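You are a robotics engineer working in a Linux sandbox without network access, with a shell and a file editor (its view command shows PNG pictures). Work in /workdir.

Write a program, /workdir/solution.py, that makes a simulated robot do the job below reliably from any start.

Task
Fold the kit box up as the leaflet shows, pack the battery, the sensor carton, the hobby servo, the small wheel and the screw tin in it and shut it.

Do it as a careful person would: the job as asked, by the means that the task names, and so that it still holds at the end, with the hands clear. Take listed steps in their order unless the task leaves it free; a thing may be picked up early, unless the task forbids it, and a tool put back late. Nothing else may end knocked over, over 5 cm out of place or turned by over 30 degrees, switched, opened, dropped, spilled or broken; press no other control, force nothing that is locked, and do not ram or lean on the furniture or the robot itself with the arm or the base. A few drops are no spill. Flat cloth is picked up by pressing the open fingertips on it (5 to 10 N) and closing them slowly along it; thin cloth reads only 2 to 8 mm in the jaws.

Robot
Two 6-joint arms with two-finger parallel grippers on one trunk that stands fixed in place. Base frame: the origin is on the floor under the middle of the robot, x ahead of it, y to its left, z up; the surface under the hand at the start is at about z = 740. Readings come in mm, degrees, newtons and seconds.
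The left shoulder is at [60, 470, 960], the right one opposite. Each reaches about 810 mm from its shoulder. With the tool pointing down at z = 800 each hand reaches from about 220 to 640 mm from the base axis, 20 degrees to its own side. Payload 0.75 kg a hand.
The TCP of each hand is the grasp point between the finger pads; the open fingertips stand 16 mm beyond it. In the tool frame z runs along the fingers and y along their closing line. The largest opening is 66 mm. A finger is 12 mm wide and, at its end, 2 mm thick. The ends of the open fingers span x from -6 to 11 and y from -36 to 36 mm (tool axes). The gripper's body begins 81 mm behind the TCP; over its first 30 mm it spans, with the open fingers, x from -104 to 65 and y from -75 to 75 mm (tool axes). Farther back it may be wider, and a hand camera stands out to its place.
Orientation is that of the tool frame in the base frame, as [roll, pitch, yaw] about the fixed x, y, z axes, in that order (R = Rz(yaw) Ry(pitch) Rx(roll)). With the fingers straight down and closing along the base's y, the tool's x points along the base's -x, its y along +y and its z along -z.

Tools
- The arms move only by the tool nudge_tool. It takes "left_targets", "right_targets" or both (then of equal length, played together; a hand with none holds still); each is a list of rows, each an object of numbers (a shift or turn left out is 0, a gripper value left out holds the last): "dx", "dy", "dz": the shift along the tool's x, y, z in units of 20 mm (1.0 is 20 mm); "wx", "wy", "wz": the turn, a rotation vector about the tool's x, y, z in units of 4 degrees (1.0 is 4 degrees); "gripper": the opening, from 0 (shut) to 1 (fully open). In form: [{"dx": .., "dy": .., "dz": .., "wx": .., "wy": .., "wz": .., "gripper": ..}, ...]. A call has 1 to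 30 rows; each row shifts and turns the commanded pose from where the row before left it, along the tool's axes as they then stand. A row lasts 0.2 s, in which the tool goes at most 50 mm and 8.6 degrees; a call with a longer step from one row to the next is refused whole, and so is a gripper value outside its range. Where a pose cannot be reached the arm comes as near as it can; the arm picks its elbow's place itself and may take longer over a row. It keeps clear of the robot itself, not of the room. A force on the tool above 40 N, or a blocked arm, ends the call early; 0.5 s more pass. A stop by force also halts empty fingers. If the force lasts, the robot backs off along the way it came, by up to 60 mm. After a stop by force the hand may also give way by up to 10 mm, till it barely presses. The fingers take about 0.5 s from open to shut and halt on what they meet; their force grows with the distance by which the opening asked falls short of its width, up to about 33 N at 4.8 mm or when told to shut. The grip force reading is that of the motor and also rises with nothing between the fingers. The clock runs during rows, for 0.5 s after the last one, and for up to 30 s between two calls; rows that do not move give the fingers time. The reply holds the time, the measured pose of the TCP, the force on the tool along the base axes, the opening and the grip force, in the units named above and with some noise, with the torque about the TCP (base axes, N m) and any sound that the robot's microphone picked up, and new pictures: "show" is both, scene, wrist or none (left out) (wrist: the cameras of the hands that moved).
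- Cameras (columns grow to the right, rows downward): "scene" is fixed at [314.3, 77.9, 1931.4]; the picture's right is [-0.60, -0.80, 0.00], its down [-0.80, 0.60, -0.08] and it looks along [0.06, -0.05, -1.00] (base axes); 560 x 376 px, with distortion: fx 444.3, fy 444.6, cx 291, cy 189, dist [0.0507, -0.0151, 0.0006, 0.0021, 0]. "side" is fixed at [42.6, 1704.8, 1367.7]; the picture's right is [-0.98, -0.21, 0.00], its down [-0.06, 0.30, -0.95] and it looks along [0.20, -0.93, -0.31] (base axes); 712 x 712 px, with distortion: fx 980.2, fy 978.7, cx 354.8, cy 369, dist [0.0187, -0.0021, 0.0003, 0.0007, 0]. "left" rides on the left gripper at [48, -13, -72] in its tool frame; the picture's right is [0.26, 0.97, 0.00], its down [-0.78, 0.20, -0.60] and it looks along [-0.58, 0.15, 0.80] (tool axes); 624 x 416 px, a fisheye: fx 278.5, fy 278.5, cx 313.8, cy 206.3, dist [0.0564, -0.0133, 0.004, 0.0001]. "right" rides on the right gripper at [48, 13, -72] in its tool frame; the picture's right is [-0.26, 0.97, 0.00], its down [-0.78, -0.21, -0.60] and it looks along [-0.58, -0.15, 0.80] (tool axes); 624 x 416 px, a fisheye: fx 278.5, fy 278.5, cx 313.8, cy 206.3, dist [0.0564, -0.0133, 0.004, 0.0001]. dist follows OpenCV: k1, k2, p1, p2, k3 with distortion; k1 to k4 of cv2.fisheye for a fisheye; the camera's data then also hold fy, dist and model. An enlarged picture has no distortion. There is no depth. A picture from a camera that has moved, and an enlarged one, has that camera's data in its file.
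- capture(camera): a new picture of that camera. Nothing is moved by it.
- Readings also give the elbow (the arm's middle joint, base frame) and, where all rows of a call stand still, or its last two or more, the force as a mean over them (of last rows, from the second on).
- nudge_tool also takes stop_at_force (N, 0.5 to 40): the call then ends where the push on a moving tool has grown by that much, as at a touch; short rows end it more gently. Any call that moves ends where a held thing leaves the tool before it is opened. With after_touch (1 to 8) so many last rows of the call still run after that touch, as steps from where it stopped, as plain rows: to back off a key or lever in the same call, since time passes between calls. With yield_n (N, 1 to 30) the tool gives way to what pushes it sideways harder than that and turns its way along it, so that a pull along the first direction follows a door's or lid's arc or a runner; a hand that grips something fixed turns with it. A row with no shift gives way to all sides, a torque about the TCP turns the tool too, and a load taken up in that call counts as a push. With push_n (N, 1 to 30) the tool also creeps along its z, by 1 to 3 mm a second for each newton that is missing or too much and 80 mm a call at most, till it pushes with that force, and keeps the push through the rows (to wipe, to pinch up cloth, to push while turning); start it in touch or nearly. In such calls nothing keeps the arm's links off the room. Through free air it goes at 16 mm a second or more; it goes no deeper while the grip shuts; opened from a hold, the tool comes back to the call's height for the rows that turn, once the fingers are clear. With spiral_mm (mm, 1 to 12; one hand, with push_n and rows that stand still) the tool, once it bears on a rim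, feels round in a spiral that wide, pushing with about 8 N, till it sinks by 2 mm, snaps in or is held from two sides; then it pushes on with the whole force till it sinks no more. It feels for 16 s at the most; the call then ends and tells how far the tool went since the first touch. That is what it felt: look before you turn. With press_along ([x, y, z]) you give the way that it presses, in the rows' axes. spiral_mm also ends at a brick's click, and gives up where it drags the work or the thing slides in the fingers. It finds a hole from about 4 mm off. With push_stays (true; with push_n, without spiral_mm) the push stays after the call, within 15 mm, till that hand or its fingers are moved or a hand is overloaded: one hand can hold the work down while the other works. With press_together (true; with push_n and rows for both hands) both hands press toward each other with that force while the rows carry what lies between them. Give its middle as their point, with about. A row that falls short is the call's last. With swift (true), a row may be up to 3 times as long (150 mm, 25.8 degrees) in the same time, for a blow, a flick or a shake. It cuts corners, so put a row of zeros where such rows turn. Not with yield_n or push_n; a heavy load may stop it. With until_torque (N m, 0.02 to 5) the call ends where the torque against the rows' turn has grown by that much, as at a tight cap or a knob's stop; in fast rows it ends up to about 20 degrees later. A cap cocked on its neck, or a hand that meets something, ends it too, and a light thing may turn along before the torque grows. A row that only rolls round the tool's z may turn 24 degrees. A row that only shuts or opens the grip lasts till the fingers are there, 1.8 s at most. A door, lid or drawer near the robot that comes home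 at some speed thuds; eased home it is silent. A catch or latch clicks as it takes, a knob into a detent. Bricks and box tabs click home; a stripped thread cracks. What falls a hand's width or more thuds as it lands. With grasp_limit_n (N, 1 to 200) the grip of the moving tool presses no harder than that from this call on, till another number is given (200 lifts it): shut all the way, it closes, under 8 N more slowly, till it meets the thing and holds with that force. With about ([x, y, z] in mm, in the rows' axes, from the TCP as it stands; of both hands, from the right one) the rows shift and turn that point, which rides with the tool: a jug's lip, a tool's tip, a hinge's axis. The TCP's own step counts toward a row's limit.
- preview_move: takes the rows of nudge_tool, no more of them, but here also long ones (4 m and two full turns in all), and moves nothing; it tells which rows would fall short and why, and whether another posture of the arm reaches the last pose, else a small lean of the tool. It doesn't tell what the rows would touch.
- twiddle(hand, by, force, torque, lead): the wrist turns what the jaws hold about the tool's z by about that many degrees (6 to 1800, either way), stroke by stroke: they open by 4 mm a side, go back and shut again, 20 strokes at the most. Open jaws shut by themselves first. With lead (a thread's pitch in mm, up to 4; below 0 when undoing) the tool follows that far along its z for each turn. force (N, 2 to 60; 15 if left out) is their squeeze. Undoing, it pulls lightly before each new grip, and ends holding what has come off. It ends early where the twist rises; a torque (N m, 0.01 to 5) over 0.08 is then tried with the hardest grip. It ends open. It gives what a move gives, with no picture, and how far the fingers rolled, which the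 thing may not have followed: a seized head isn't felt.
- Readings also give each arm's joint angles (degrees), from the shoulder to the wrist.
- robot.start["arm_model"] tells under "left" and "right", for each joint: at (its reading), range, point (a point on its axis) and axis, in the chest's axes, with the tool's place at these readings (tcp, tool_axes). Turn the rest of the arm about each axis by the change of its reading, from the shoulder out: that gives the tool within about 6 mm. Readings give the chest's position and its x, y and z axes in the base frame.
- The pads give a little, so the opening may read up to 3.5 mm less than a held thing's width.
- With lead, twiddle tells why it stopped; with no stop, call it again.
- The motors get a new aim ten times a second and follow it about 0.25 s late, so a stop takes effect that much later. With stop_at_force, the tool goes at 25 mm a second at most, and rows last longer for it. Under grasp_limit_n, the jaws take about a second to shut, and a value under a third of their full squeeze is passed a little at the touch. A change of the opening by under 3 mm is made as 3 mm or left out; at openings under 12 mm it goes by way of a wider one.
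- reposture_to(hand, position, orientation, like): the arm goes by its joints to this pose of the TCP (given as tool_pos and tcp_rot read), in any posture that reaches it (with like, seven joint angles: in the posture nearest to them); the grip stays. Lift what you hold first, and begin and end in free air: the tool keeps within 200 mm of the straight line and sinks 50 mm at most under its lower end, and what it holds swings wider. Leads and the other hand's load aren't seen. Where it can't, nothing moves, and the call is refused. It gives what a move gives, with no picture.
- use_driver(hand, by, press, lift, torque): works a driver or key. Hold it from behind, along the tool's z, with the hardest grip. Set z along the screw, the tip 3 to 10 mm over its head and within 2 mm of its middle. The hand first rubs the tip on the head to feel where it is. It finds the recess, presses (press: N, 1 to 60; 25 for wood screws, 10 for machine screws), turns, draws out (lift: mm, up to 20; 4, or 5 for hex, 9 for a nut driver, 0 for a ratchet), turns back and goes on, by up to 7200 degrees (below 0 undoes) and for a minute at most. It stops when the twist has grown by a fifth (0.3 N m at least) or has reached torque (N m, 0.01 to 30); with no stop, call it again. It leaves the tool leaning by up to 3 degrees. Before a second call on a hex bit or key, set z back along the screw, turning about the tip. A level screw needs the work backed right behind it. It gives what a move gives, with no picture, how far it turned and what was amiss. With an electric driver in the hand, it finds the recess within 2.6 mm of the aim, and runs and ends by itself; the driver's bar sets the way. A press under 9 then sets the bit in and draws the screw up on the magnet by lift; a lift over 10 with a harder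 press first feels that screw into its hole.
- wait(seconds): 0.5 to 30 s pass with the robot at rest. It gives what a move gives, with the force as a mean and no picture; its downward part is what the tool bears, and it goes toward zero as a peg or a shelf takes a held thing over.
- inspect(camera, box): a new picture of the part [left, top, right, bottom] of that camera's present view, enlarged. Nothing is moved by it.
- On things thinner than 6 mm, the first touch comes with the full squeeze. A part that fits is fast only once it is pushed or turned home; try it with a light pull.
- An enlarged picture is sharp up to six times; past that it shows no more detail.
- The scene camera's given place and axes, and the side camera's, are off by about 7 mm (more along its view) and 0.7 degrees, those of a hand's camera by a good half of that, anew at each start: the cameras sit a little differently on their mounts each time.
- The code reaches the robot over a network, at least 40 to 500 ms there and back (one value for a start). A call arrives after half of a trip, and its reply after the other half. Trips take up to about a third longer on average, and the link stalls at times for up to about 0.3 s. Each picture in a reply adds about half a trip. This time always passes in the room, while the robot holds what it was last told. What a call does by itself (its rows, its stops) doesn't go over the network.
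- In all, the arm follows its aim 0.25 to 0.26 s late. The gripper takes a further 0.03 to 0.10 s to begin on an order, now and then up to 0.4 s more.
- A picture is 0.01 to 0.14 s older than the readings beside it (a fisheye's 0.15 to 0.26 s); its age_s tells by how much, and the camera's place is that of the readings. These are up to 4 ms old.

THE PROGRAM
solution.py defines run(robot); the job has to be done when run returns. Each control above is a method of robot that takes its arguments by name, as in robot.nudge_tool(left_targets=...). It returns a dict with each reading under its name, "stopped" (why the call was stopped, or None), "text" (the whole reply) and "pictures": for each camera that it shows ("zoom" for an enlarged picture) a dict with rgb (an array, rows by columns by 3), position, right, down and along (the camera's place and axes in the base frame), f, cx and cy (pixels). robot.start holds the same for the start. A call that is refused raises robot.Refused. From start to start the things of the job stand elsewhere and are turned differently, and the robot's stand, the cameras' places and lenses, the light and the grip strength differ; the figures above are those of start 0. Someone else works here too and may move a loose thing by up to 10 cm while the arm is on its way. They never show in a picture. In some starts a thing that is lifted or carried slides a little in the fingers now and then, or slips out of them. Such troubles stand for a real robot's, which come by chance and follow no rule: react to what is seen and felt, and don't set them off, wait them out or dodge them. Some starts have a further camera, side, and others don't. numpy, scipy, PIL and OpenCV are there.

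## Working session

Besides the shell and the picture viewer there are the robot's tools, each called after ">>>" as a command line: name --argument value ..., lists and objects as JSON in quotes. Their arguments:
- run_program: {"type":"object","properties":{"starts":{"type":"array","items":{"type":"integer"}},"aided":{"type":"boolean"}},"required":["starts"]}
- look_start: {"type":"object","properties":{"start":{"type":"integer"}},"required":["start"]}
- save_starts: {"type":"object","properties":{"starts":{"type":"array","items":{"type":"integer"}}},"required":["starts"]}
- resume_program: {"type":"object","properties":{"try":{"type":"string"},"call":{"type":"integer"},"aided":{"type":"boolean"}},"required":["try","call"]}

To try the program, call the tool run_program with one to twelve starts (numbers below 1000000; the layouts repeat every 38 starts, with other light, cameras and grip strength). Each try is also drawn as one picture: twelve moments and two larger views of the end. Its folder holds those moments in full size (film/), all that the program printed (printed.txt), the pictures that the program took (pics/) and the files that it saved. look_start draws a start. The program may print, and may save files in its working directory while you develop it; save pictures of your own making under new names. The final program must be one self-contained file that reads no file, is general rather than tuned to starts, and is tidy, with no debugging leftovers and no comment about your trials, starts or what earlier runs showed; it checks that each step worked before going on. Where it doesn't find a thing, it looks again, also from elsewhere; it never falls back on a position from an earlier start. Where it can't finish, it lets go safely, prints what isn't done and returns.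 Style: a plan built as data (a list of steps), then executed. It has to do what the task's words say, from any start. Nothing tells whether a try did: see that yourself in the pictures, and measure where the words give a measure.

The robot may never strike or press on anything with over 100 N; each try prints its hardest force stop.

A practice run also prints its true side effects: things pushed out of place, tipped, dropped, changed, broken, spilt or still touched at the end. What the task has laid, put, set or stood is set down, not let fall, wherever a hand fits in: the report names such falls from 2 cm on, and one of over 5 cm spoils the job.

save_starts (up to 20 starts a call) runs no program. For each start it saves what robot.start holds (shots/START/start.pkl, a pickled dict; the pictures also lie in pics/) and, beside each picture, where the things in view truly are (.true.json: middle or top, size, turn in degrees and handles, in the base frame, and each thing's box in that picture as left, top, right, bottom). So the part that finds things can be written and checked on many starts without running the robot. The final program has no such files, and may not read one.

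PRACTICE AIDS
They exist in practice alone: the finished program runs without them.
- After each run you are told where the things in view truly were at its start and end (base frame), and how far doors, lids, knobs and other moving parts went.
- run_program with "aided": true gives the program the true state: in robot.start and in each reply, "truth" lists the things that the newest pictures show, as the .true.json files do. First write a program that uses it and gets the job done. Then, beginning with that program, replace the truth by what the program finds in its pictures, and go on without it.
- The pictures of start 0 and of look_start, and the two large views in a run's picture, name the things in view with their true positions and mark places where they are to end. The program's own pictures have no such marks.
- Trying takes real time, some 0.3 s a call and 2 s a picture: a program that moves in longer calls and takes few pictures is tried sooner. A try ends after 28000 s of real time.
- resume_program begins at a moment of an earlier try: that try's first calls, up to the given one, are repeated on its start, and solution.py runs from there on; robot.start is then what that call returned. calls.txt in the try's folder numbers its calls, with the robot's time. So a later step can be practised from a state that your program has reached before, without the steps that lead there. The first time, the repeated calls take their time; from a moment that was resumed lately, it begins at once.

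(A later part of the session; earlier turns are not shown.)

View /workdir/tmp/a.png

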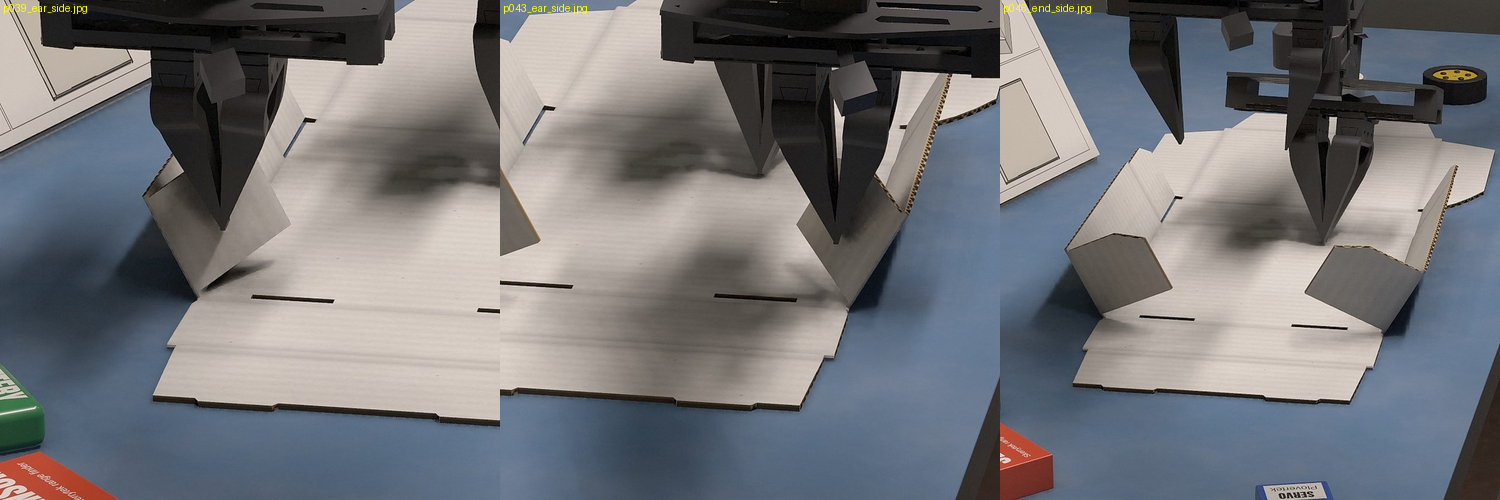

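```bash
cd /workdir; ls; ls dev src runs; wc -l src/*.py dev/*.py
```

```text
__pycache__
dev
pics
runs
shots
solution.py
src
start0
tmp
dev:
build.sh
e1.py
e10.py
e11.py
e12.py
e13.py
e14.py
e15.py
e16.py
e17.py
e2.py
e3.py
e4.py
e5.py
e6.py
e7.py
e8.py
e9.py
fold1.py
fold2.py
harness.py
job0.py
lib0.py
mont.py
show.sh
util.py
vis0.py

runs:
003_start6
004_start1
005_start0
005_start8
006_start0
006_start8
007_start0
008_start0
009_start0
010_start0
011_start0
012_start0
013_start0
014_start0
015_start0
016_start0
016_start16
016_start8
017_start0
018_start0
019_start0
020_start0
021_start0
022_start0
023_start0
024_start0
025_start0
026_start0
027_start0

src:
a_geom.py
b_arm.py
c_cam.py
d_box.py
e_track.py
   54 src/a_geom.py
  225 src/b_arm.py
  153 src/c_cam.py
  192 src/d_box.py
  105 src/e_track.py
   21 dev/e1.py
   14 dev/e10.py
   14 dev/e11.py
   19 dev/e12.py
   13 dev/e13.py
   18 dev/e14.py
   18 dev/e15.py
   15 dev/e16.py
   16 dev/e17.py
   13 dev/e2.py
   18 dev/e3.py
   50 dev/e4.py
   18 dev/e5.py
   20 dev/e6.py
   19 dev/e7.py
   22 dev/e8.py
   25 dev/e9.py
   51 dev/fold1.py
  111 dev/fold2.py
   93 dev/harness.py
   29 dev/job0.py
   57 dev/lib0.py
   15 dev/mont.py
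   14 dev/util.py
   68 dev/vis0.py
 1500 total
```

```bash
cd /workdir; cat src/a_geom.py src/b_arm.py
```

```text
import numpy as np
import cv2
from scipy.optimize import least_squares
from scipy.spatial.transform import Rotation

TABLE = 740.0
X, Y, Z = np.eye(3)


class Failed(Exception):
    """A step did not work and could not be put right."""


def vec(*a):
    return np.array(a, float)


def unit(v):
    v = np.asarray(v, float)
    return v / (np.linalg.norm(v, axis=-1, keepdims=True) + 1e-12)


def rot(w):
    """Rotation matrix of a rotation vector in degrees."""
    return cv2.Rodrigues(np.radians(np.asarray(w, float)))[0]


def rotvec(R):
    return Rotation.from_matrix(R).as_rotvec(degrees=True)


def nearest_rotation(A):
    u, _, v = np.linalg.svd(np.asarray(A, float))
    return u @ v


def sind(a):
    return np.sin(np.radians(a))


def cosd(a):
    return np.cos(np.radians(a))


def wrap(a, period=360.0):
    return (a + period / 2) % period - period / 2


def aim(fingers, camera):
    """Tool axes with the fingers along one direction and the camera on the side of another."""
    z = unit(fingers)
    x = unit(camera - np.dot(camera, z) * z)
    return np.column_stack([x, np.cross(z, x), z])


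# ---------------------------------------------------------------- the arms

JOINTS = [0, 1, 3, 4, 5, 6]
TIP = vec(3.3, 0, 16.5)                        # middle of the shut fingertips, tool axes
OPENING = 66.0
LINK_KG = vec(.8, .35, .4, .12, .65)
SAG = vec(0, .155, .125, .5, .3, 0)            # degrees that a joint gives per N m of weight
BAND = vec(.08, .08, .25, .14, .2, .14)        # degrees that a joint trails its aim ...
BAND_LOAD = vec(0, .09, .055, 0, 0, 0)         # ... and more per N m that it bears
GIVE = vec(.78, .18, .23, .65, .3, 3.)         # degrees per N m of push


class Way:
    """A point of a path: fingertip place, tool axes, opening (mm) and push (N)."""

    def __init__(self, p, R, grip=None, push=(0, 0, 0), step=None, dwell=0):
        self.p, self.R, self.grip, self.push = np.array(p, float), R, grip, np.array(push, float)
        self.step, self.dwell = step, dwell


class Arm:
    """Kinematics of one arm, as the motors read it and as calibrated against the blank."""

    def __init__(self, name, start):
        self.name = name
        self.side = 1 if name == 'left' else -1
        model = start['arm_model'][name]
        chest, axes = np.array(start['chest position']), np.array(start['chest axes']).T
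        self.home = np.array(model['at'])[JOINTS]
        self.limits = np.array(model['range'])[JOINTS]
        self.points = np.array(model['point'])[JOINTS] @ axes.T + chest
        self.axes = unit(np.array(model['axis'])[JOINTS] @ axes.T)
        self.tool = axes @ nearest_rotation(np.array(model['tool_axes']).T)
        self.tip0 = axes @ model['tcp'] + chest + self.tool @ TIP
        self.offset, self.droop, self.shift = np.zeros(6), np.zeros(6), np.zeros(3)
        self.mount, self.nudge = np.zeros(6), np.zeros(3)
        self.read(start)
        self.aimed = self.q + self.lead(self.q, np.zeros(6))
        self.trend = np.zeros(6)
        self.push = np.zeros(3)
        self.grip = self.width
        self.goal = self.pose()

    def chain(self, q):
        """Fingertip, tool axes, and a point and the direction of each joint's axis."""
        R, t, P, A = np.eye(3), np.zeros(3), np.empty((6, 3)), np.empty((6, 3))
        for i in range(6):
            P[i], A[i] = R @ self.points[i] + t, R @ self.axes[i]
            D = rot(A[i] * (q[i] - self.home[i]))
            R, t = D @ R, D @ (t - P[i]) + P[i]
        return R @ self.tip0 + t, R @ self.tool, P, A

    def weight(self, q):
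        """Torque of the arm's own weight on each joint, N m."""
        p, R, P, A = self.chain(q)
        mids = np.vstack([(P[1:5] + P[2:6]) / 2, p + R @ vec(-18, 0, -116)])
        borne = np.triu(np.ones((6, 5)), -1) * LINK_KG * 9.81e-3
        arm = (borne[:, :, None] * (mids[None] - P[:, None])).sum(1)
        return A[:, 1] * arm[:, 0] - A[:, 0] * arm[:, 1]

    def fk(self, q, true=True):
        if not true:
            return self.chain(q)[:2]
        p, R = self.chain(q + self.offset + self.droop * self.weight(q))[:2]
        return p + self.shift + self.nudge, R

    def ik(self, p, R, q, true=True):
        """Joint angles for a pose, found from q on; None if it is out of reach."""
        q = np.array(q, float)
        for _ in range(25):
            p0, R0 = self.fk(q, true)
            miss = np.r_[p - p0, np.radians(rotvec(R @ R0.T)) * 200]
            if np.abs(miss).max() < .03:
                return q
            tip, _, P, A = self.chain(q)
            J = np.r_[np.cross(A, tip - P).T, A.T * 200]
            step = np.degrees(J.T @ np.linalg.solve(J @ J.T + np.eye(6), miss))
            q += step * min(1, 25 / np.abs(step).max())
        return None

    def lead(self, q, trend, push=np.zeros(3)):
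        """How far the aim must lie beyond q to make up for weight, friction and a push."""
        load = self.weight(q)
        tip, _, P, A = self.chain(q)
        torque = np.cross(A, tip - P) @ push / 1000
        return -SAG * load + (BAND + BAND_LOAD * np.abs(load)) * trend + GIVE * torque

    def give(self):
        """How far the fingertips yield to a force: a matrix in mm per N."""
        tip, _, P, A = self.chain(self.q)
        J = np.cross(A, tip - P)
        return J.T @ (np.radians(GIVE)[:, None] * J) / 1000

    def read(self, reply):
        R = Rotation.from_euler('xyz', reply[self.name + '_tcp_rot'], degrees=True).as_matrix()
        self.reading = np.array(reply[self.name + '_tool_pos'], float), R
        q = np.array(reply[self.name + '_joint angles'])[JOINTS]
        fine = self.ik(self.reading[0] + R @ TIP, R, q, true=False)
        self.q = fine if fine is not None and np.abs(fine - q).max() < 1.5 else q
        self.width = reply[self.name + '_gripper_width']
        self.force = np.array(reply.get(self.name + '_mean force', reply[self.name + '_force']), float)

    def pose(self):
        return self.fk(self.q)

    def tip(self):
        return self.pose()[0]

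    def stations(self, ways, step):
        """Cuts a path into rows: joint angles, opening and push for each."""
        (p0, R0), q, grip, push = self.pose(), self.q, self.grip, self.push
        out = []
        for way in ways:
            turn = rotvec(way.R @ R0.T)
            stride = way.step or step
            n = int(np.ceil(max(np.linalg.norm(way.p - p0) / stride,
                                np.linalg.norm(turn) / min(6.5, stride * .6), 1e-3)))
            grip = grip if way.grip is None else way.grip
            for t in np.arange(1, n + 1) / n:
                nxt = self.ik(p0 + t * (way.p - p0), rot(turn * t) @ R0, q)
                if nxt is None or not self.allowed(nxt) or np.abs(nxt - q).max() > 30:
                    raise Failed('the %s arm cannot reach %s' % (self.name, np.round(way.p)))
                q = nxt
                out.append((q, grip, push + t * (way.push - push)))
            out += [out[-1]] * way.dwell
            p0, R0, push = way.p, way.R, way.push
        return out

    def allowed(self, q):
        return bool(np.all(q > self.limits[:, 0] + 3) and np.all(q < self.limits[:, 1] - 3))

    def row_to(self, aimed, grip):
        """The row that takes the commanded pose to these joint angles, or as far as a row goes."""
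        (p0, R0), (p1, R1) = self.fk(self.aimed, False), self.fk(aimed, False)
        shift, turn = R0.T @ (p1 - R1 @ TIP - p0 + R0 @ TIP), rotvec(R0.T @ R1)
        over = max(np.linalg.norm(shift) / 49, np.linalg.norm(turn) / 8.4)
        if over > 1:
            return self.row_to(self.aimed + (aimed - self.aimed) * .95 / over, grip)
        self.aimed, self.grip = aimed, grip
        values = np.r_[shift / 20, turn / 4, np.clip(grip / OPENING, 0, 1)]
        return dict(zip(('dx', 'dy', 'dz', 'wx', 'wy', 'wz', 'gripper'), map(float, values)))


class Hands:
    """Moves the two arms along paths of their true fingertips."""

    def __init__(self, robot):
        self.robot = robot
        self.left, self.right = Arm('left', robot.start), Arm('right', robot.start)
        self.arms = self.left, self.right
        self.reply = robot.start

    def call(self, tool, **args):
        reply = getattr(self.robot, tool)(**args)
        if 'left_tool_pos' in reply:
            self.reply = reply
            for arm in self.arms:
                arm.read(reply)
        return reply

    def play(self, tracks, **options):
        """Plays lists of stations. True if all rows ran."""
        n = max(map(len, tracks.values()))
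        last = {arm: arm.q for arm in tracks}
        for first in range(0, n, 30):
            rows = {}
            for arm, track in tracks.items():
                rows[arm.name + '_targets'] = mine = []
                for i in range(first, min(n, first + 30)):
                    q, grip, arm.push = track[min(i, len(track) - 1)]
                    arm.trend = np.clip(arm.trend + (q - last[arm]) / .1, -1, 1)
                    mine.append(arm.row_to(q + arm.lead(q, arm.trend, arm.push), grip))
                    last[arm] = q
            extra = {k: v for k, v in options.items() if k != 'show' or first + 30 >= n}
            reply = self.call('nudge_tool', **rows, **extra)
            if reply['stopped'] or any('out of reach' in key for key in reply):
                for arm in tracks:
                    arm.trend, arm.push = np.zeros(6), np.zeros(3)
                    arm.aimed = arm.q + arm.lead(arm.q, arm.trend)
                return False
        return True

    def move(self, paths, step=30, brace=None, **options):
        """paths: for each arm a Way or a list of them; step: mm a row; brace: a hand that pushes against them."""
        paths = {arm: ways if isinstance(ways, list) else [ways] for arm, ways in paths.items()}
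        tracks = {arm: arm.stations(ways, step) for arm, ways in paths.items()}
        if brace:
            track, = tracks.values()
            tracks[brace] = [(brace.q, brace.grip, vec(*-.6 * push[:2], brace.push[2])) for _, _, push in track]
        for arm, ways in paths.items():
            arm.goal = ways[-1].p, ways[-1].R
        return self.play(tracks, **options)

    def settle(self, *arms, within=1.0):
        """Takes out what is left between free hands and their goals."""
        for _ in range(3):
            rows = {}
            for arm in arms:
                miss = arm.ik(*arm.goal, arm.q)
                if miss is None or np.linalg.norm(arm.goal[0] - arm.tip()) < within:
                    continue
                want, miss = miss, miss - arm.q
                far = np.abs(miss) > .06
                same = np.sign(miss) == np.sign(arm.trend)
                arm.trend = np.where(far, np.sign(miss), arm.trend)
                aimed = np.where(same, arm.aimed + miss, want + arm.lead(want, arm.trend))
                rows[arm.name + '_targets'] = [arm.row_to(np.where(far, aimed, arm.aimed), arm.grip), {'dx': 0.}]
            if not rows:
                return
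            self.call('nudge_tool', **rows)

    def swing(self, arm, p, R, like):
        """Goes by the joints to a pose in the posture near 'like'; the commanded pose is then exactly known."""
        q = arm.ik(p, R, like)
        if q is None or not arm.allowed(q):
            raise Failed('the %s arm cannot reach %s' % (arm.name, np.round(p)))
        arm.trend, arm.push = np.sign(q - arm.q), np.zeros(3)
        aimed = q + arm.lead(q, arm.trend)
        tip, axes = arm.fk(aimed, False)
        self.call('reposture_to', hand=arm.name, position=list(map(float, tip - axes @ TIP)),
                  orientation=list(map(float, Rotation.from_matrix(axes).as_euler('xyz', degrees=True))),
                  like=list(map(float, np.insert(aimed, 2, 0))))
        arm.aimed, arm.goal = aimed, (np.array(p, float), R)
```

```bash
cd /workdir; cat dev/fold2.py dev/harness.py dev/job0.py dev/e17.py dev/build.sh dev/show.sh
```

```text
def hand_boxes(side):
    """Lower and upper corners of the hand's body, from the fingertips, in tool axes."""
    return np.array([[(-38, -75, -120), (28, 75, -88)], [(35, -13 * side - 13, -114), (62, -13 * side + 13, -84)],
                     [(-118, -22, -156), (-35, 22, -108)], [(-42, -30, -230), (25, 30, -120)]], float)

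def hand_points(arm, p, R, width):
    t = np.stack(np.meshgrid(*[(0, .25, .5, .75, 1)] * 3), -1).reshape(-1, 3)
    body = np.vstack([lo + t * (hi - lo) for lo, hi in hand_boxes(arm.side)])
    fingers = [(x, s * (width / 2 + 2.5 + .42 * min(h, 55)), -h) for h in (0, 20, 40, 60, 80) for s in (1, -1) for x in (-5 - .35 * min(h, 65), 5 + .3 * min(h, 65))]
    return np.vstack([body, fingers]) @ R.T + p

def hand_gap(arm, p, R, width, points, fingers=True):
    Q = (points - p) @ R
    boxes = hand_boxes(arm.side)
    gap = np.linalg.norm(np.maximum(np.maximum(boxes[:, :1] - Q, Q - boxes[:, 1:]), 0), axis=2).min()
    if fingers:
        h, y = (-Q[:, 2]).clip(0, 88), np.abs(Q[:, 1]) - width / 2
        out = np.c_[np.maximum(Q[:, 0] - 5 - .3 * h.clip(0, 65), -Q[:, 0] - 5 - .35 * h.clip(0, 65)),
                    np.maximum(.09 * h - y, y - 2.5 - .42 * h.clip(0, 55)), np.abs(-Q[:, 2] - h)]
        gap = min(gap, np.linalg.norm(out.clip(0), axis=1).min())
    return gap

class Cut:
    """The upright plane across a crease on the table; u points out of it."""
    def __init__(s, box, at, out, camera, pitch):
        s.origin, s.u, s.camera, s.pitch = box.point(*at, 0), box.R @ vec(*out, 0), box.R @ vec(*camera, 0), pitch
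    def v(s, u, z): return s.u * u + Z * z
    def R(s, tilt):
        """tilt: the hand leans outward."""
        return rot(np.cross(Z, s.u) * tilt) @ aim(-Z * cosd(s.pitch) - s.camera * sind(s.pitch), s.camera)
    def way(s, u, z, tilt, half, push=(0, 0), **k):
        """half: how far the point (u, z) lies outward of the middle between the fingertips."""
        R = s.R(tilt)
        return Way(s.origin + s.v(u - half * cosd(tilt), z + half * sind(tilt)) - R[:, 2] * 4.85 * abs(np.tan(np.radians(s.pitch))), R, push=s.v(*push), **k)
    def finger(s, arm, sign=1):
        p, R = arm.pose(); p = p + R[:, 1] * np.sign(R[:, 1] @ s.u) * sign * arm.width / 2 + R[:, 2] * 4.85 * abs(np.tan(np.radians(s.pitch))) - s.origin
        return vec(p @ s.u, p[2], p @ np.cross(s.u, Z))

def moment(length, angle, rest=0): return length * max(1.05, .67 + .0065 * angle) * np.clip((angle - rest) / (10 + .7 * rest), 0, 1)
def rest_after(most): return .54 * max(0, most - 10)
def polar(r, t): return r * vec(cosd(t), sind(t))

def pinch(job, arm, cut, L, rest, turn, level=2., d=8.5, tag=''):
    H = job.hands; w = min(66, L + 15); h = L * sind(rest)
    def inner(z, a, w, push=0, **k): return cut.way(-d, z + 2.5 * sind(max(a, 0)), -a, -w / 2, (0, -push), **k)
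    def span(a): return d * cosd(a) + np.sqrt(L ** 2 - (h + d * sind(a)) ** 2)
    H.move({arm: [inner(12 + h, -level, w, grip=w), inner(5, -level, w, step=4), inner(CARD, -level, w, 24, step=1.)]}, step=15); say('  land', cut.finger(arm), cut.finger(arm, -1), arm.force)
    arm.nudge = arm.nudge + Z * (CARD - cut.finger(arm, -1)[1])
    H.move({arm: inner(CARD, -level, span(0), 26, grip=span(0) - 11, dwell=3)}, step=3, grasp_limit_n=14); say('  shut', cut.finger(arm), cut.finger(arm, -1), arm.force, arm.width, H.reply[arm.name + '_gripper_force'])
    H.move({arm: [inner(CARD, 3, span(3), 24, step=4), inner(CARD, turn, span(turn), 22, step=9)]}); say('  turn', cut.finger(arm), cut.finger(arm, -1), arm.force, arm.width, H.reply[arm.name + '_gripper_force'])
    H.move({arm: [inner(CARD + 2, turn * .8, w, grip=w, step=5), inner(10, turn / 2, w, step=8), inner(45, 0, w)]}, step=15)

def flap_ways(cut, L, length, rest, most, tilt=4, H=7.):
    def at(t, h, share=1., down=0., **k):
        under, M = vec(0, CARD / 2) + polar(CARD / 2, t - 90), moment(length, t, rest)
        if t <= 90:
            side = max(M / L, np.interp(t, (35, 60), (H, 0)))
            q, push = under + polar(L, t) - (0, h), vec(-side, max(0, M / L - side * sind(t)) * cosd(t) - down)
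        else:
            q = under + polar(L - h, t)
            push = (polar(1, t + 90) - polar(min(.5, (t - 90) / 100), t)) * M / (L - h)
        return cut.way(*q, tilt, 33, push * share, **k)
    h = min(14, L * sind(rest) - 1)
    u, z = polar(L, rest) - (0, h)
    ways = [cut.way(u + 7, z + h + 15, tilt, 33, grip=66), cut.way(u + 7, z + 3, tilt, 33, step=10), cut.way(u + 6, z, tilt, 33, step=3), at(rest, h, step=2.5)]
    for t in np.linspace(rest, most, int((most - rest) / 7) + 2)[1:]:
        ways.append(at(t, np.interp(t, (55, 90), (h, 14)), down=np.interp(t, (45, 65), (0, 4 * (h < 13))), step=8))
    end = rest_after(most)
    back = [at(t, 14, .8 * (t - end) / (most - end), step=12) for t in np.linspace(most, end, 7)[1:]]
    u = max(0, L * cosd(end)) + 10
    return ways, back + [cut.way(u, L - 14, tilt, 33, step=10), cut.way(u, L + 25, tilt, 33)]

def hold(job, arm, p, R, force=22):
    p = p - R[:, 2] * 4.85 * abs(R[2, 0] / R[2, 2])
    job.hands.move({arm: [Way(p + Z * 70, R, 0), Way(p + Z * (CARD + 6), R), Way(p + Z * CARD, R, push=(0, 0, -force), step=1.5)]}, step=25)
def lift(job, arm, by=60):
    p, R = arm.pose(); job.hands.move({arm: [Way(p + Z, R, step=.5), Way(p + Z * by, R)]}, step=20)
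def gaps(job, arm, other, ways):
    pts = hand_points(other, *other.pose(), other.width)
    say('   hand gap', min(hand_gap(arm, w.p, w.R, 66, pts) for w in ways).round())
def lean(box, toward, angle, camera):
    return box.R @ aim(-Z * cosd(angle) - vec(*toward, 0) * sind(angle), vec(*camera, 0))
def pry(job, arm, brace, cut, L, length, to=15, tilt=4, side=7.):
    H = job.hands; V = length * .72 / L
    def at(u, z, push=(0, 0), **k): return cut.way(u, z, tilt, 33, push, **k)
    H.move({arm: [at(L + 5, 15, grip=66), at(L + 5, 4, step=6), at(L + 5, 0, (0, -7), step=2)]}, step=15); say('  land', cut.finger(arm), arm.force)
    arm.nudge = arm.nudge - Z * cut.finger(arm)[1]
    H.move({arm: at(L, 0, (-side, -2.5), step=1.5, dwell=1)}, brace=brace); say('  in', cut.finger(arm), arm.force)
    H.move({arm: [at(L, 1, (-side, V / 3), step=.3), at(L - .2, 5, (-side, V), step=2), at(L * cosd(to), L * sind(to), (-side, V * .7), step=3)]}, brace=brace); say('  up', cut.finger(arm), arm.force)
    peek(job, 'up', job.box.local(cut.origin + cut.v(L - 20, 10)), 70)
    H.move({arm: [at(L + 5, L * sind(to) - 3, step=4), at(L + 5, 45)]}, step=20, brace=brace)
def girth(R, height, toward):
    """How far the shut fingers stand out from their tip in a level direction, this high above it."""
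    signs = np.array([(1, 1), (1, -1), (-1, 1), (-1, -1)])
    foot = np.c_[signs * (4.9, 2.5), np.zeros(4)] @ R.T
    slope = np.c_[signs * np.c_[np.where(signs[:, 0] > 0, .21, .35), np.full(4, .42)], -np.ones(4)] @ R.T
    return ((foot + slope * ((height - foot[:, 2]) / slope[:, 2])[:, None]) @ toward).max()

def ear_ways(box, s, e, R, rest, most, r=40., tip=28.):
    def at(a, share=1., off=0., **k):
        t = min(88, box.fold['side', s] + 14 * share * cosd(a))
        d = vec(-s * sind(t) * sind(a), e * cosd(a), cosd(t) * sind(a))
        top = vec(s * (SIDE + 50 * cosd(t)), e * EAR, 1.4 + 50 * sind(t)) + r * d
        ahead = box.R @ unit(vec(-d[1], d[0], 0) * s * e)
        p = box.point(top[0], top[1], tip) - ahead * (girth(R, top[2] - tip, ahead) + 1.4 + off)
        return Way(p, R, push=ahead * share * moment(47, a, rest) / r, **k)
    first = at(rest, 0, 9)
    ways = [Way(first.p + Z * 55, R, 0), first] + [at(a, step=9) for a in np.linspace(rest, most, int((most - rest) / 12) + 2)]
    end = rest_after(most)
    back = [at(a, (a - end) / (most - end), step=14) for a in np.linspace(most, end, 5)[1:]]
    return ways, back + [Way(at(end, 0, 6).p + Z * 55, R)]

# ================================================================ dev harness (not in the final program)
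import json, pickle, time, os, traceback
np.set_printoptions(precision=1, suppress=True, linewidth=200)
_out = open('out.txt', 'w')
def say(*a): print(*a, file=_out, flush=True)
class Spy:
    def __init__(s, robot, n=0):
        s._r = robot; s.start = robot.start; s.Refused = robot.Refused; s.n = n; s.truth = {}; s.fresh = set(); s.log = open('log.jsonl', 'w'); s.note(robot.start); s.last = robot.start; s.tag = ''
    def note(s, r):
        if r.get('truth'):
            s.fresh = {t['name'] for t in r['truth']}
            s.truth.update({t['name']: t for t in r['truth']})
    def __getattr__(s, name):
        def f(**k):
            s.n += 1
            try: r = getattr(s._r, name)(**k)
            except s.Refused as e:
                say(s.n, 'REFUSED', name, e); raise
            s.note(r)
            if 'clock' in r: s.last = r
            d = {a: b for a, b in r.items() if a not in ('pictures', 'text')}
            d['n'] = s.n; d['call'] = name; d['tag'] = s.tag; d['pics'] = list(r.get('pictures') or [])
            s.log.write(json.dumps(d, default=str) + '\n'); s.log.flush()
            odd = {a: b for a, b in d.items() if not a.startswith(('left_', 'right_', 'chest', 'clock', 'truth', 'n', 'call', 'tag', 'pics', 'stops so far')) and 'joints allow' not in a and b and name not in ('inspect', 'capture')}
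            if odd: say(s.n, '!!', odd)
            return r
        return f
    def folds(s):
        return ' '.join('%s=%.0f' % (n[8:].replace('right ', 'R').replace('left ', 'L').replace(' ', '_'), s.truth[n]['now']) for n in sorted(s.fresh) if 'now' in s.truth[n] and abs(s.truth[n]['now']) > .5)
    def box(s):
        t = s.truth['kit box']; return 'box %s %s%s' % (t['centre'], t['yaw'], ' tilt %s' % t['tilt'] if t.get('tilt') else '')
def save(job, name):
    spy = job.hands.robot; job.hands.robot = None; reply, job.hands.reply = job.hands.reply, None
    pickle.dump((spy.n, spy.truth, {k: pack(v) for k, v in job.__dict__.items()}), open('ck_%s.pkl' % name, 'wb'))
    job.hands.robot = spy; job.hands.reply = reply
def pack(o):
    if type(o).__name__ == 'Arm': return ('@arm', o.name)
    if type(o).__name__ == 'Hands': return ('@hands', {a.name: dict(a.__dict__) for a in o.arms})
    if type(o).__name__ in ('Box', 'View'): return ('@' + type(o).__name__, {k: pack(v) for k, v in o.__dict__.items() if k not in ('rgb', 'red', 'blueness', 'hidden')})
    if isinstance(o, dict): return {k: pack(v) for k, v in o.items()}
    if isinstance(o, (list, tuple)): return type(o)(pack(v) for v in o)
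    return o
def load(robot, path, cls):
    n, truth, d = pickle.load(open('/workdir/runs/' + path, 'rb'))
    spy = Spy(robot, n); spy.truth = {**truth, **spy.truth}
    hands = Hands.__new__(Hands); hands.robot = spy; hands.reply = robot.start
    for name, a in d['hands'][1].items():
        arm = Arm.__new__(Arm); arm.__dict__.update(a); setattr(hands, name, arm)
    hands.arms = hands.left, hands.right
    def un(o):
        if isinstance(o, tuple) and o and isinstance(o[0], str) and o[0].startswith('@'):
            if o[0] == '@arm': return getattr(hands, o[1])
            if o[0] == '@hands': return hands
            c = globals()[o[0][1:]]; x = c.__new__(c); x.__dict__.update({k: un(v) for k, v in o[1].items()}); return x
        if isinstance(o, dict): return {k: un(v) for k, v in o.items()}
        if isinstance(o, (list, tuple)): return type(o)(un(v) for v in o)
        return o
    job = cls.__new__(cls); job.__dict__.update({k: un(v) for k, v in d.items()})
    return job
_shots = [0]
def peek(job, tag, at=(0, 0, 25), half=170, cams=('side',)):
    from PIL import Image
    spy = job.hands.robot
    for cam in cams:
        v = job.fixed[cam]; P = job.box.point(at); u = v.project(P); k = half * v.f[0] / np.linalg.norm(P - v.p); W, H = v.size
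        r = spy.inspect(camera=cam, box=[int(max(0, u[0] - k)), int(max(0, u[1] - k * H / W)), int(min(W, u[0] + k)), int(min(H, u[1] + k * H / W))])
        im = r['pictures']['zoom']['rgb']
        Image.fromarray((255 * (im / 255.) ** .7).astype('u1')).save('p%03d_%s_%s.jpg' % (spy.n, tag, cam), quality=90)
        say(spy.n, tag, cam, spy.folds(), spy.box())
def state(job, tag=''):
    b = job.box; save(job, str(job.hands.robot.n))
    say(job.hands.robot.n, tag, 't=%.0f' % job.hands.reply['clock'], ' | '.join('%s tip %s F %s w %.1f' % (a.name[0], b.local(a.tip()), a.force @ b.R, a.width) for a in job.hands.arms))

def overlay(view, box, name):
    from PIL import Image
    im = cv2.resize((255 * (view.rgb / 255) ** .7).astype('u1'), None, fx=2, fy=2, interpolation=cv2.INTER_LINEAR)
    keep, flat, u, n = visible_rims(view, box)
    if len(keep):
        good, e = white_edges(view, u, n, 2.5)
        for a, b, g in zip(u, e, good): cv2.circle(im, tuple(int(c) for c in np.round((a * 2 + .5) * 4)), 7, (0, 255, 0) if g and np.linalg.norm(a - b) < 1.2 else (255, 0, 0), -1, cv2.LINE_AA, 2)
    Image.fromarray(im).save(name, quality=88)
def short(name): return name if isinstance(name, str) else ('R' if name[1] > 0 else 'L') + name[0].replace(' ', '_')
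def look(job, arms, creases=(), tag='', **k):
    H, box = job.hands, job.box; spy = H.robot
    pics = H.reply.get('pictures') or {}
    views = [View(pics[a.name] if a.name in pics else H.call('capture', camera=a.name)['pictures'][a.name]).ride_on(a) for a in arms]
    before = box.at.copy(); t = time.process_time()
    pickle.dump((pack(box), [(pack(v), v.rgb.astype('u1')) for v in views], creases, spy.truth, spy.fresh), open('v%03d.pkl' % spy.n, 'wb'))
    got = track(box, views, creases, **k)
    say(spy.n, 'look', tag, box.at, 'moved', box.at - before, ' '.join('%s=%.0f(%d/%d)' % (short(c), box.fold[c], *got[c]) for c in creases), 'all %d/%d' % tuple(np.sum(list(got.values()), 0)), '%.1fs' % (time.process_time() - t), '|', spy.folds(), spy.box())
    for v in views: overlay(v, box, 'o%03d_%s_%s.jpg' % (spy.n, tag, v.arm.name))
    return got
class Job:
    def __init__(s, robot):
        s.hands = Hands(robot)
        s.fixed = {c: View(p) for c, p in robot.start['pictures'].items() if c in ('scene', 'side')}
    def shots(s, *arms):
        return [View(s.hands.call('capture', camera=a.name)['pictures'][a.name]).ride_on(a) for a in arms]
    def setup(s):
        H = s.hands
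        s.box, score = find_blank(s.fixed['scene']); box = s.box
        for a in H.arms:
            H.swing(a, vec(330, a.side * 250, 960), aim(-Z, -X), a.q)
        mid = box.point(0, 83, 0); seen = []; views = {a: [] for a in H.arms}
        for k, (x, y, z, yaw, tx, ty) in enumerate([(-10, 130, 190, -20, 0, 0), (30, 150, 110, -80, -10, 0), (-40, 190, 70, -80, 0, -15), (-60, 170, 90, -20, 15, -10), (20, 170, 70, 40, -15, 5), (-20, 150, 90, 80, 0, 5)]):
            H.move({a: Way(mid + vec(x, a.side * y, z), aim(vec(sind(tx), a.side * sind(ty), -1), rot(Z * a.side * yaw) @ -X), 66, dwell=1) for a in H.arms}, step=40, show='wrist')
            for a in H.arms:
                v = View(H.reply['pictures'][a.name]).ride_on(a); views[a].append(v)
                if k == 0: a.mount = fit_mount([v]); v.place()
                best = None; p0, R0 = v.p, v.R
                for d in ([(0, 0), (25, 0), (-25, 0), (0, 25), (0, -25)] if k == 0 else [(0, 0)]):
                    v.p, v.R = p0 + vec(*d, 0), R0
                    e = fit_view(v, box, (30, 20, 12, 6, 3, 2), (15, 4))
                    if best is None or e.count > best.count: best = e
                say(k, a.name, best.count, 'miss', best.miss(box)); seen.append(best)
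            if k in (0, 5):
                if k == 5:
                    for a in H.arms: a.mount = fit_mount(views[a])
                say('cal', calibrate(box, seen), box.at)
        for e in seen: say('   res', e.view.arm.name, e.miss(box))
        for a in H.arms: say(a.name, a.offset, a.droop * 10, a.shift, a.mount)
def run(robot):
    job = load(robot, '026_start0/ck_34.pkl', Job)
    H, box = job.hands, job.box; F, K = H.arms; P = box.point; s = -1; box.fold['side', 1] = 67
    name = ('side', s); sides = [('side', 1), ('side', -1)]
    def cut(): return Cut(box, (s * SIDE, -60), (s, 0), (0, -1), 15 if s > 0 else 20)
    ways, back = flap_ways(cut(), 51.7, 186, box.fold[name], 140); gaps(job, F, K, ways + back)
    H.move({F: ways}, brace=K); state(job, 'most'); say(cut().finger(F), F.goal[0] - F.tip())
    H.move({F: back}, brace=K); box.fold[name] = 68
    H.move({F: Way(P(0, -110, 120), cut().R(0), dwell=1)}, show='wrist'); look(job, [F], sides, 'rel')
    for s in (-1, 1):
        name = ('front ear', s); R = lean(box, (0, -1), 8, (0, -1))
        ways, back = ear_ways(box, s, -1, R, 0, 140); gaps(job, F, K, ways + back)
        H.move({F: ways}, step=20, brace=K); state(job, 'ear'); say(F.goal[0] - F.tip()); peek(job, 'ear', (s * 60, -90, 30), 110)
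        H.move({F: back}, step=20, brace=K); box.fold[name] = 70
        H.move({F: Way(P(0, -110, 130), R, 66, dwell=1)}, show='wrist'); look(job, [F], sides + [name], 'rel')
    peek(job, 'end'); state(job, 'end')
#!/bin/bash
# usage: build.sh extra-files...
cd /workdir; cat src/[a-e]_*.py dev/harness.py "$@" > solution.py; python3 -m py_compile solution.py
#!/bin/bash
# show.sh [cols] [width] : last run's log and pictures
cd /workdir; d=$(ls -d runs/* | sort | tail -1); echo $d; cut -c1-${3:-170} $d/out.txt; cat $d/printed.txt | tail -15; python3 dev/mont.py ${4:-3} ${5:-560} $(ls $d/o[0-9]*.jpg 2>/dev/null| head -24) 2>/dev/null && cp tmp/a.png tmp/b.png; python3 dev/mont.py ${1:-4} ${2:-400} $(ls $d/p[0-9]*.jpg | head -24)
```

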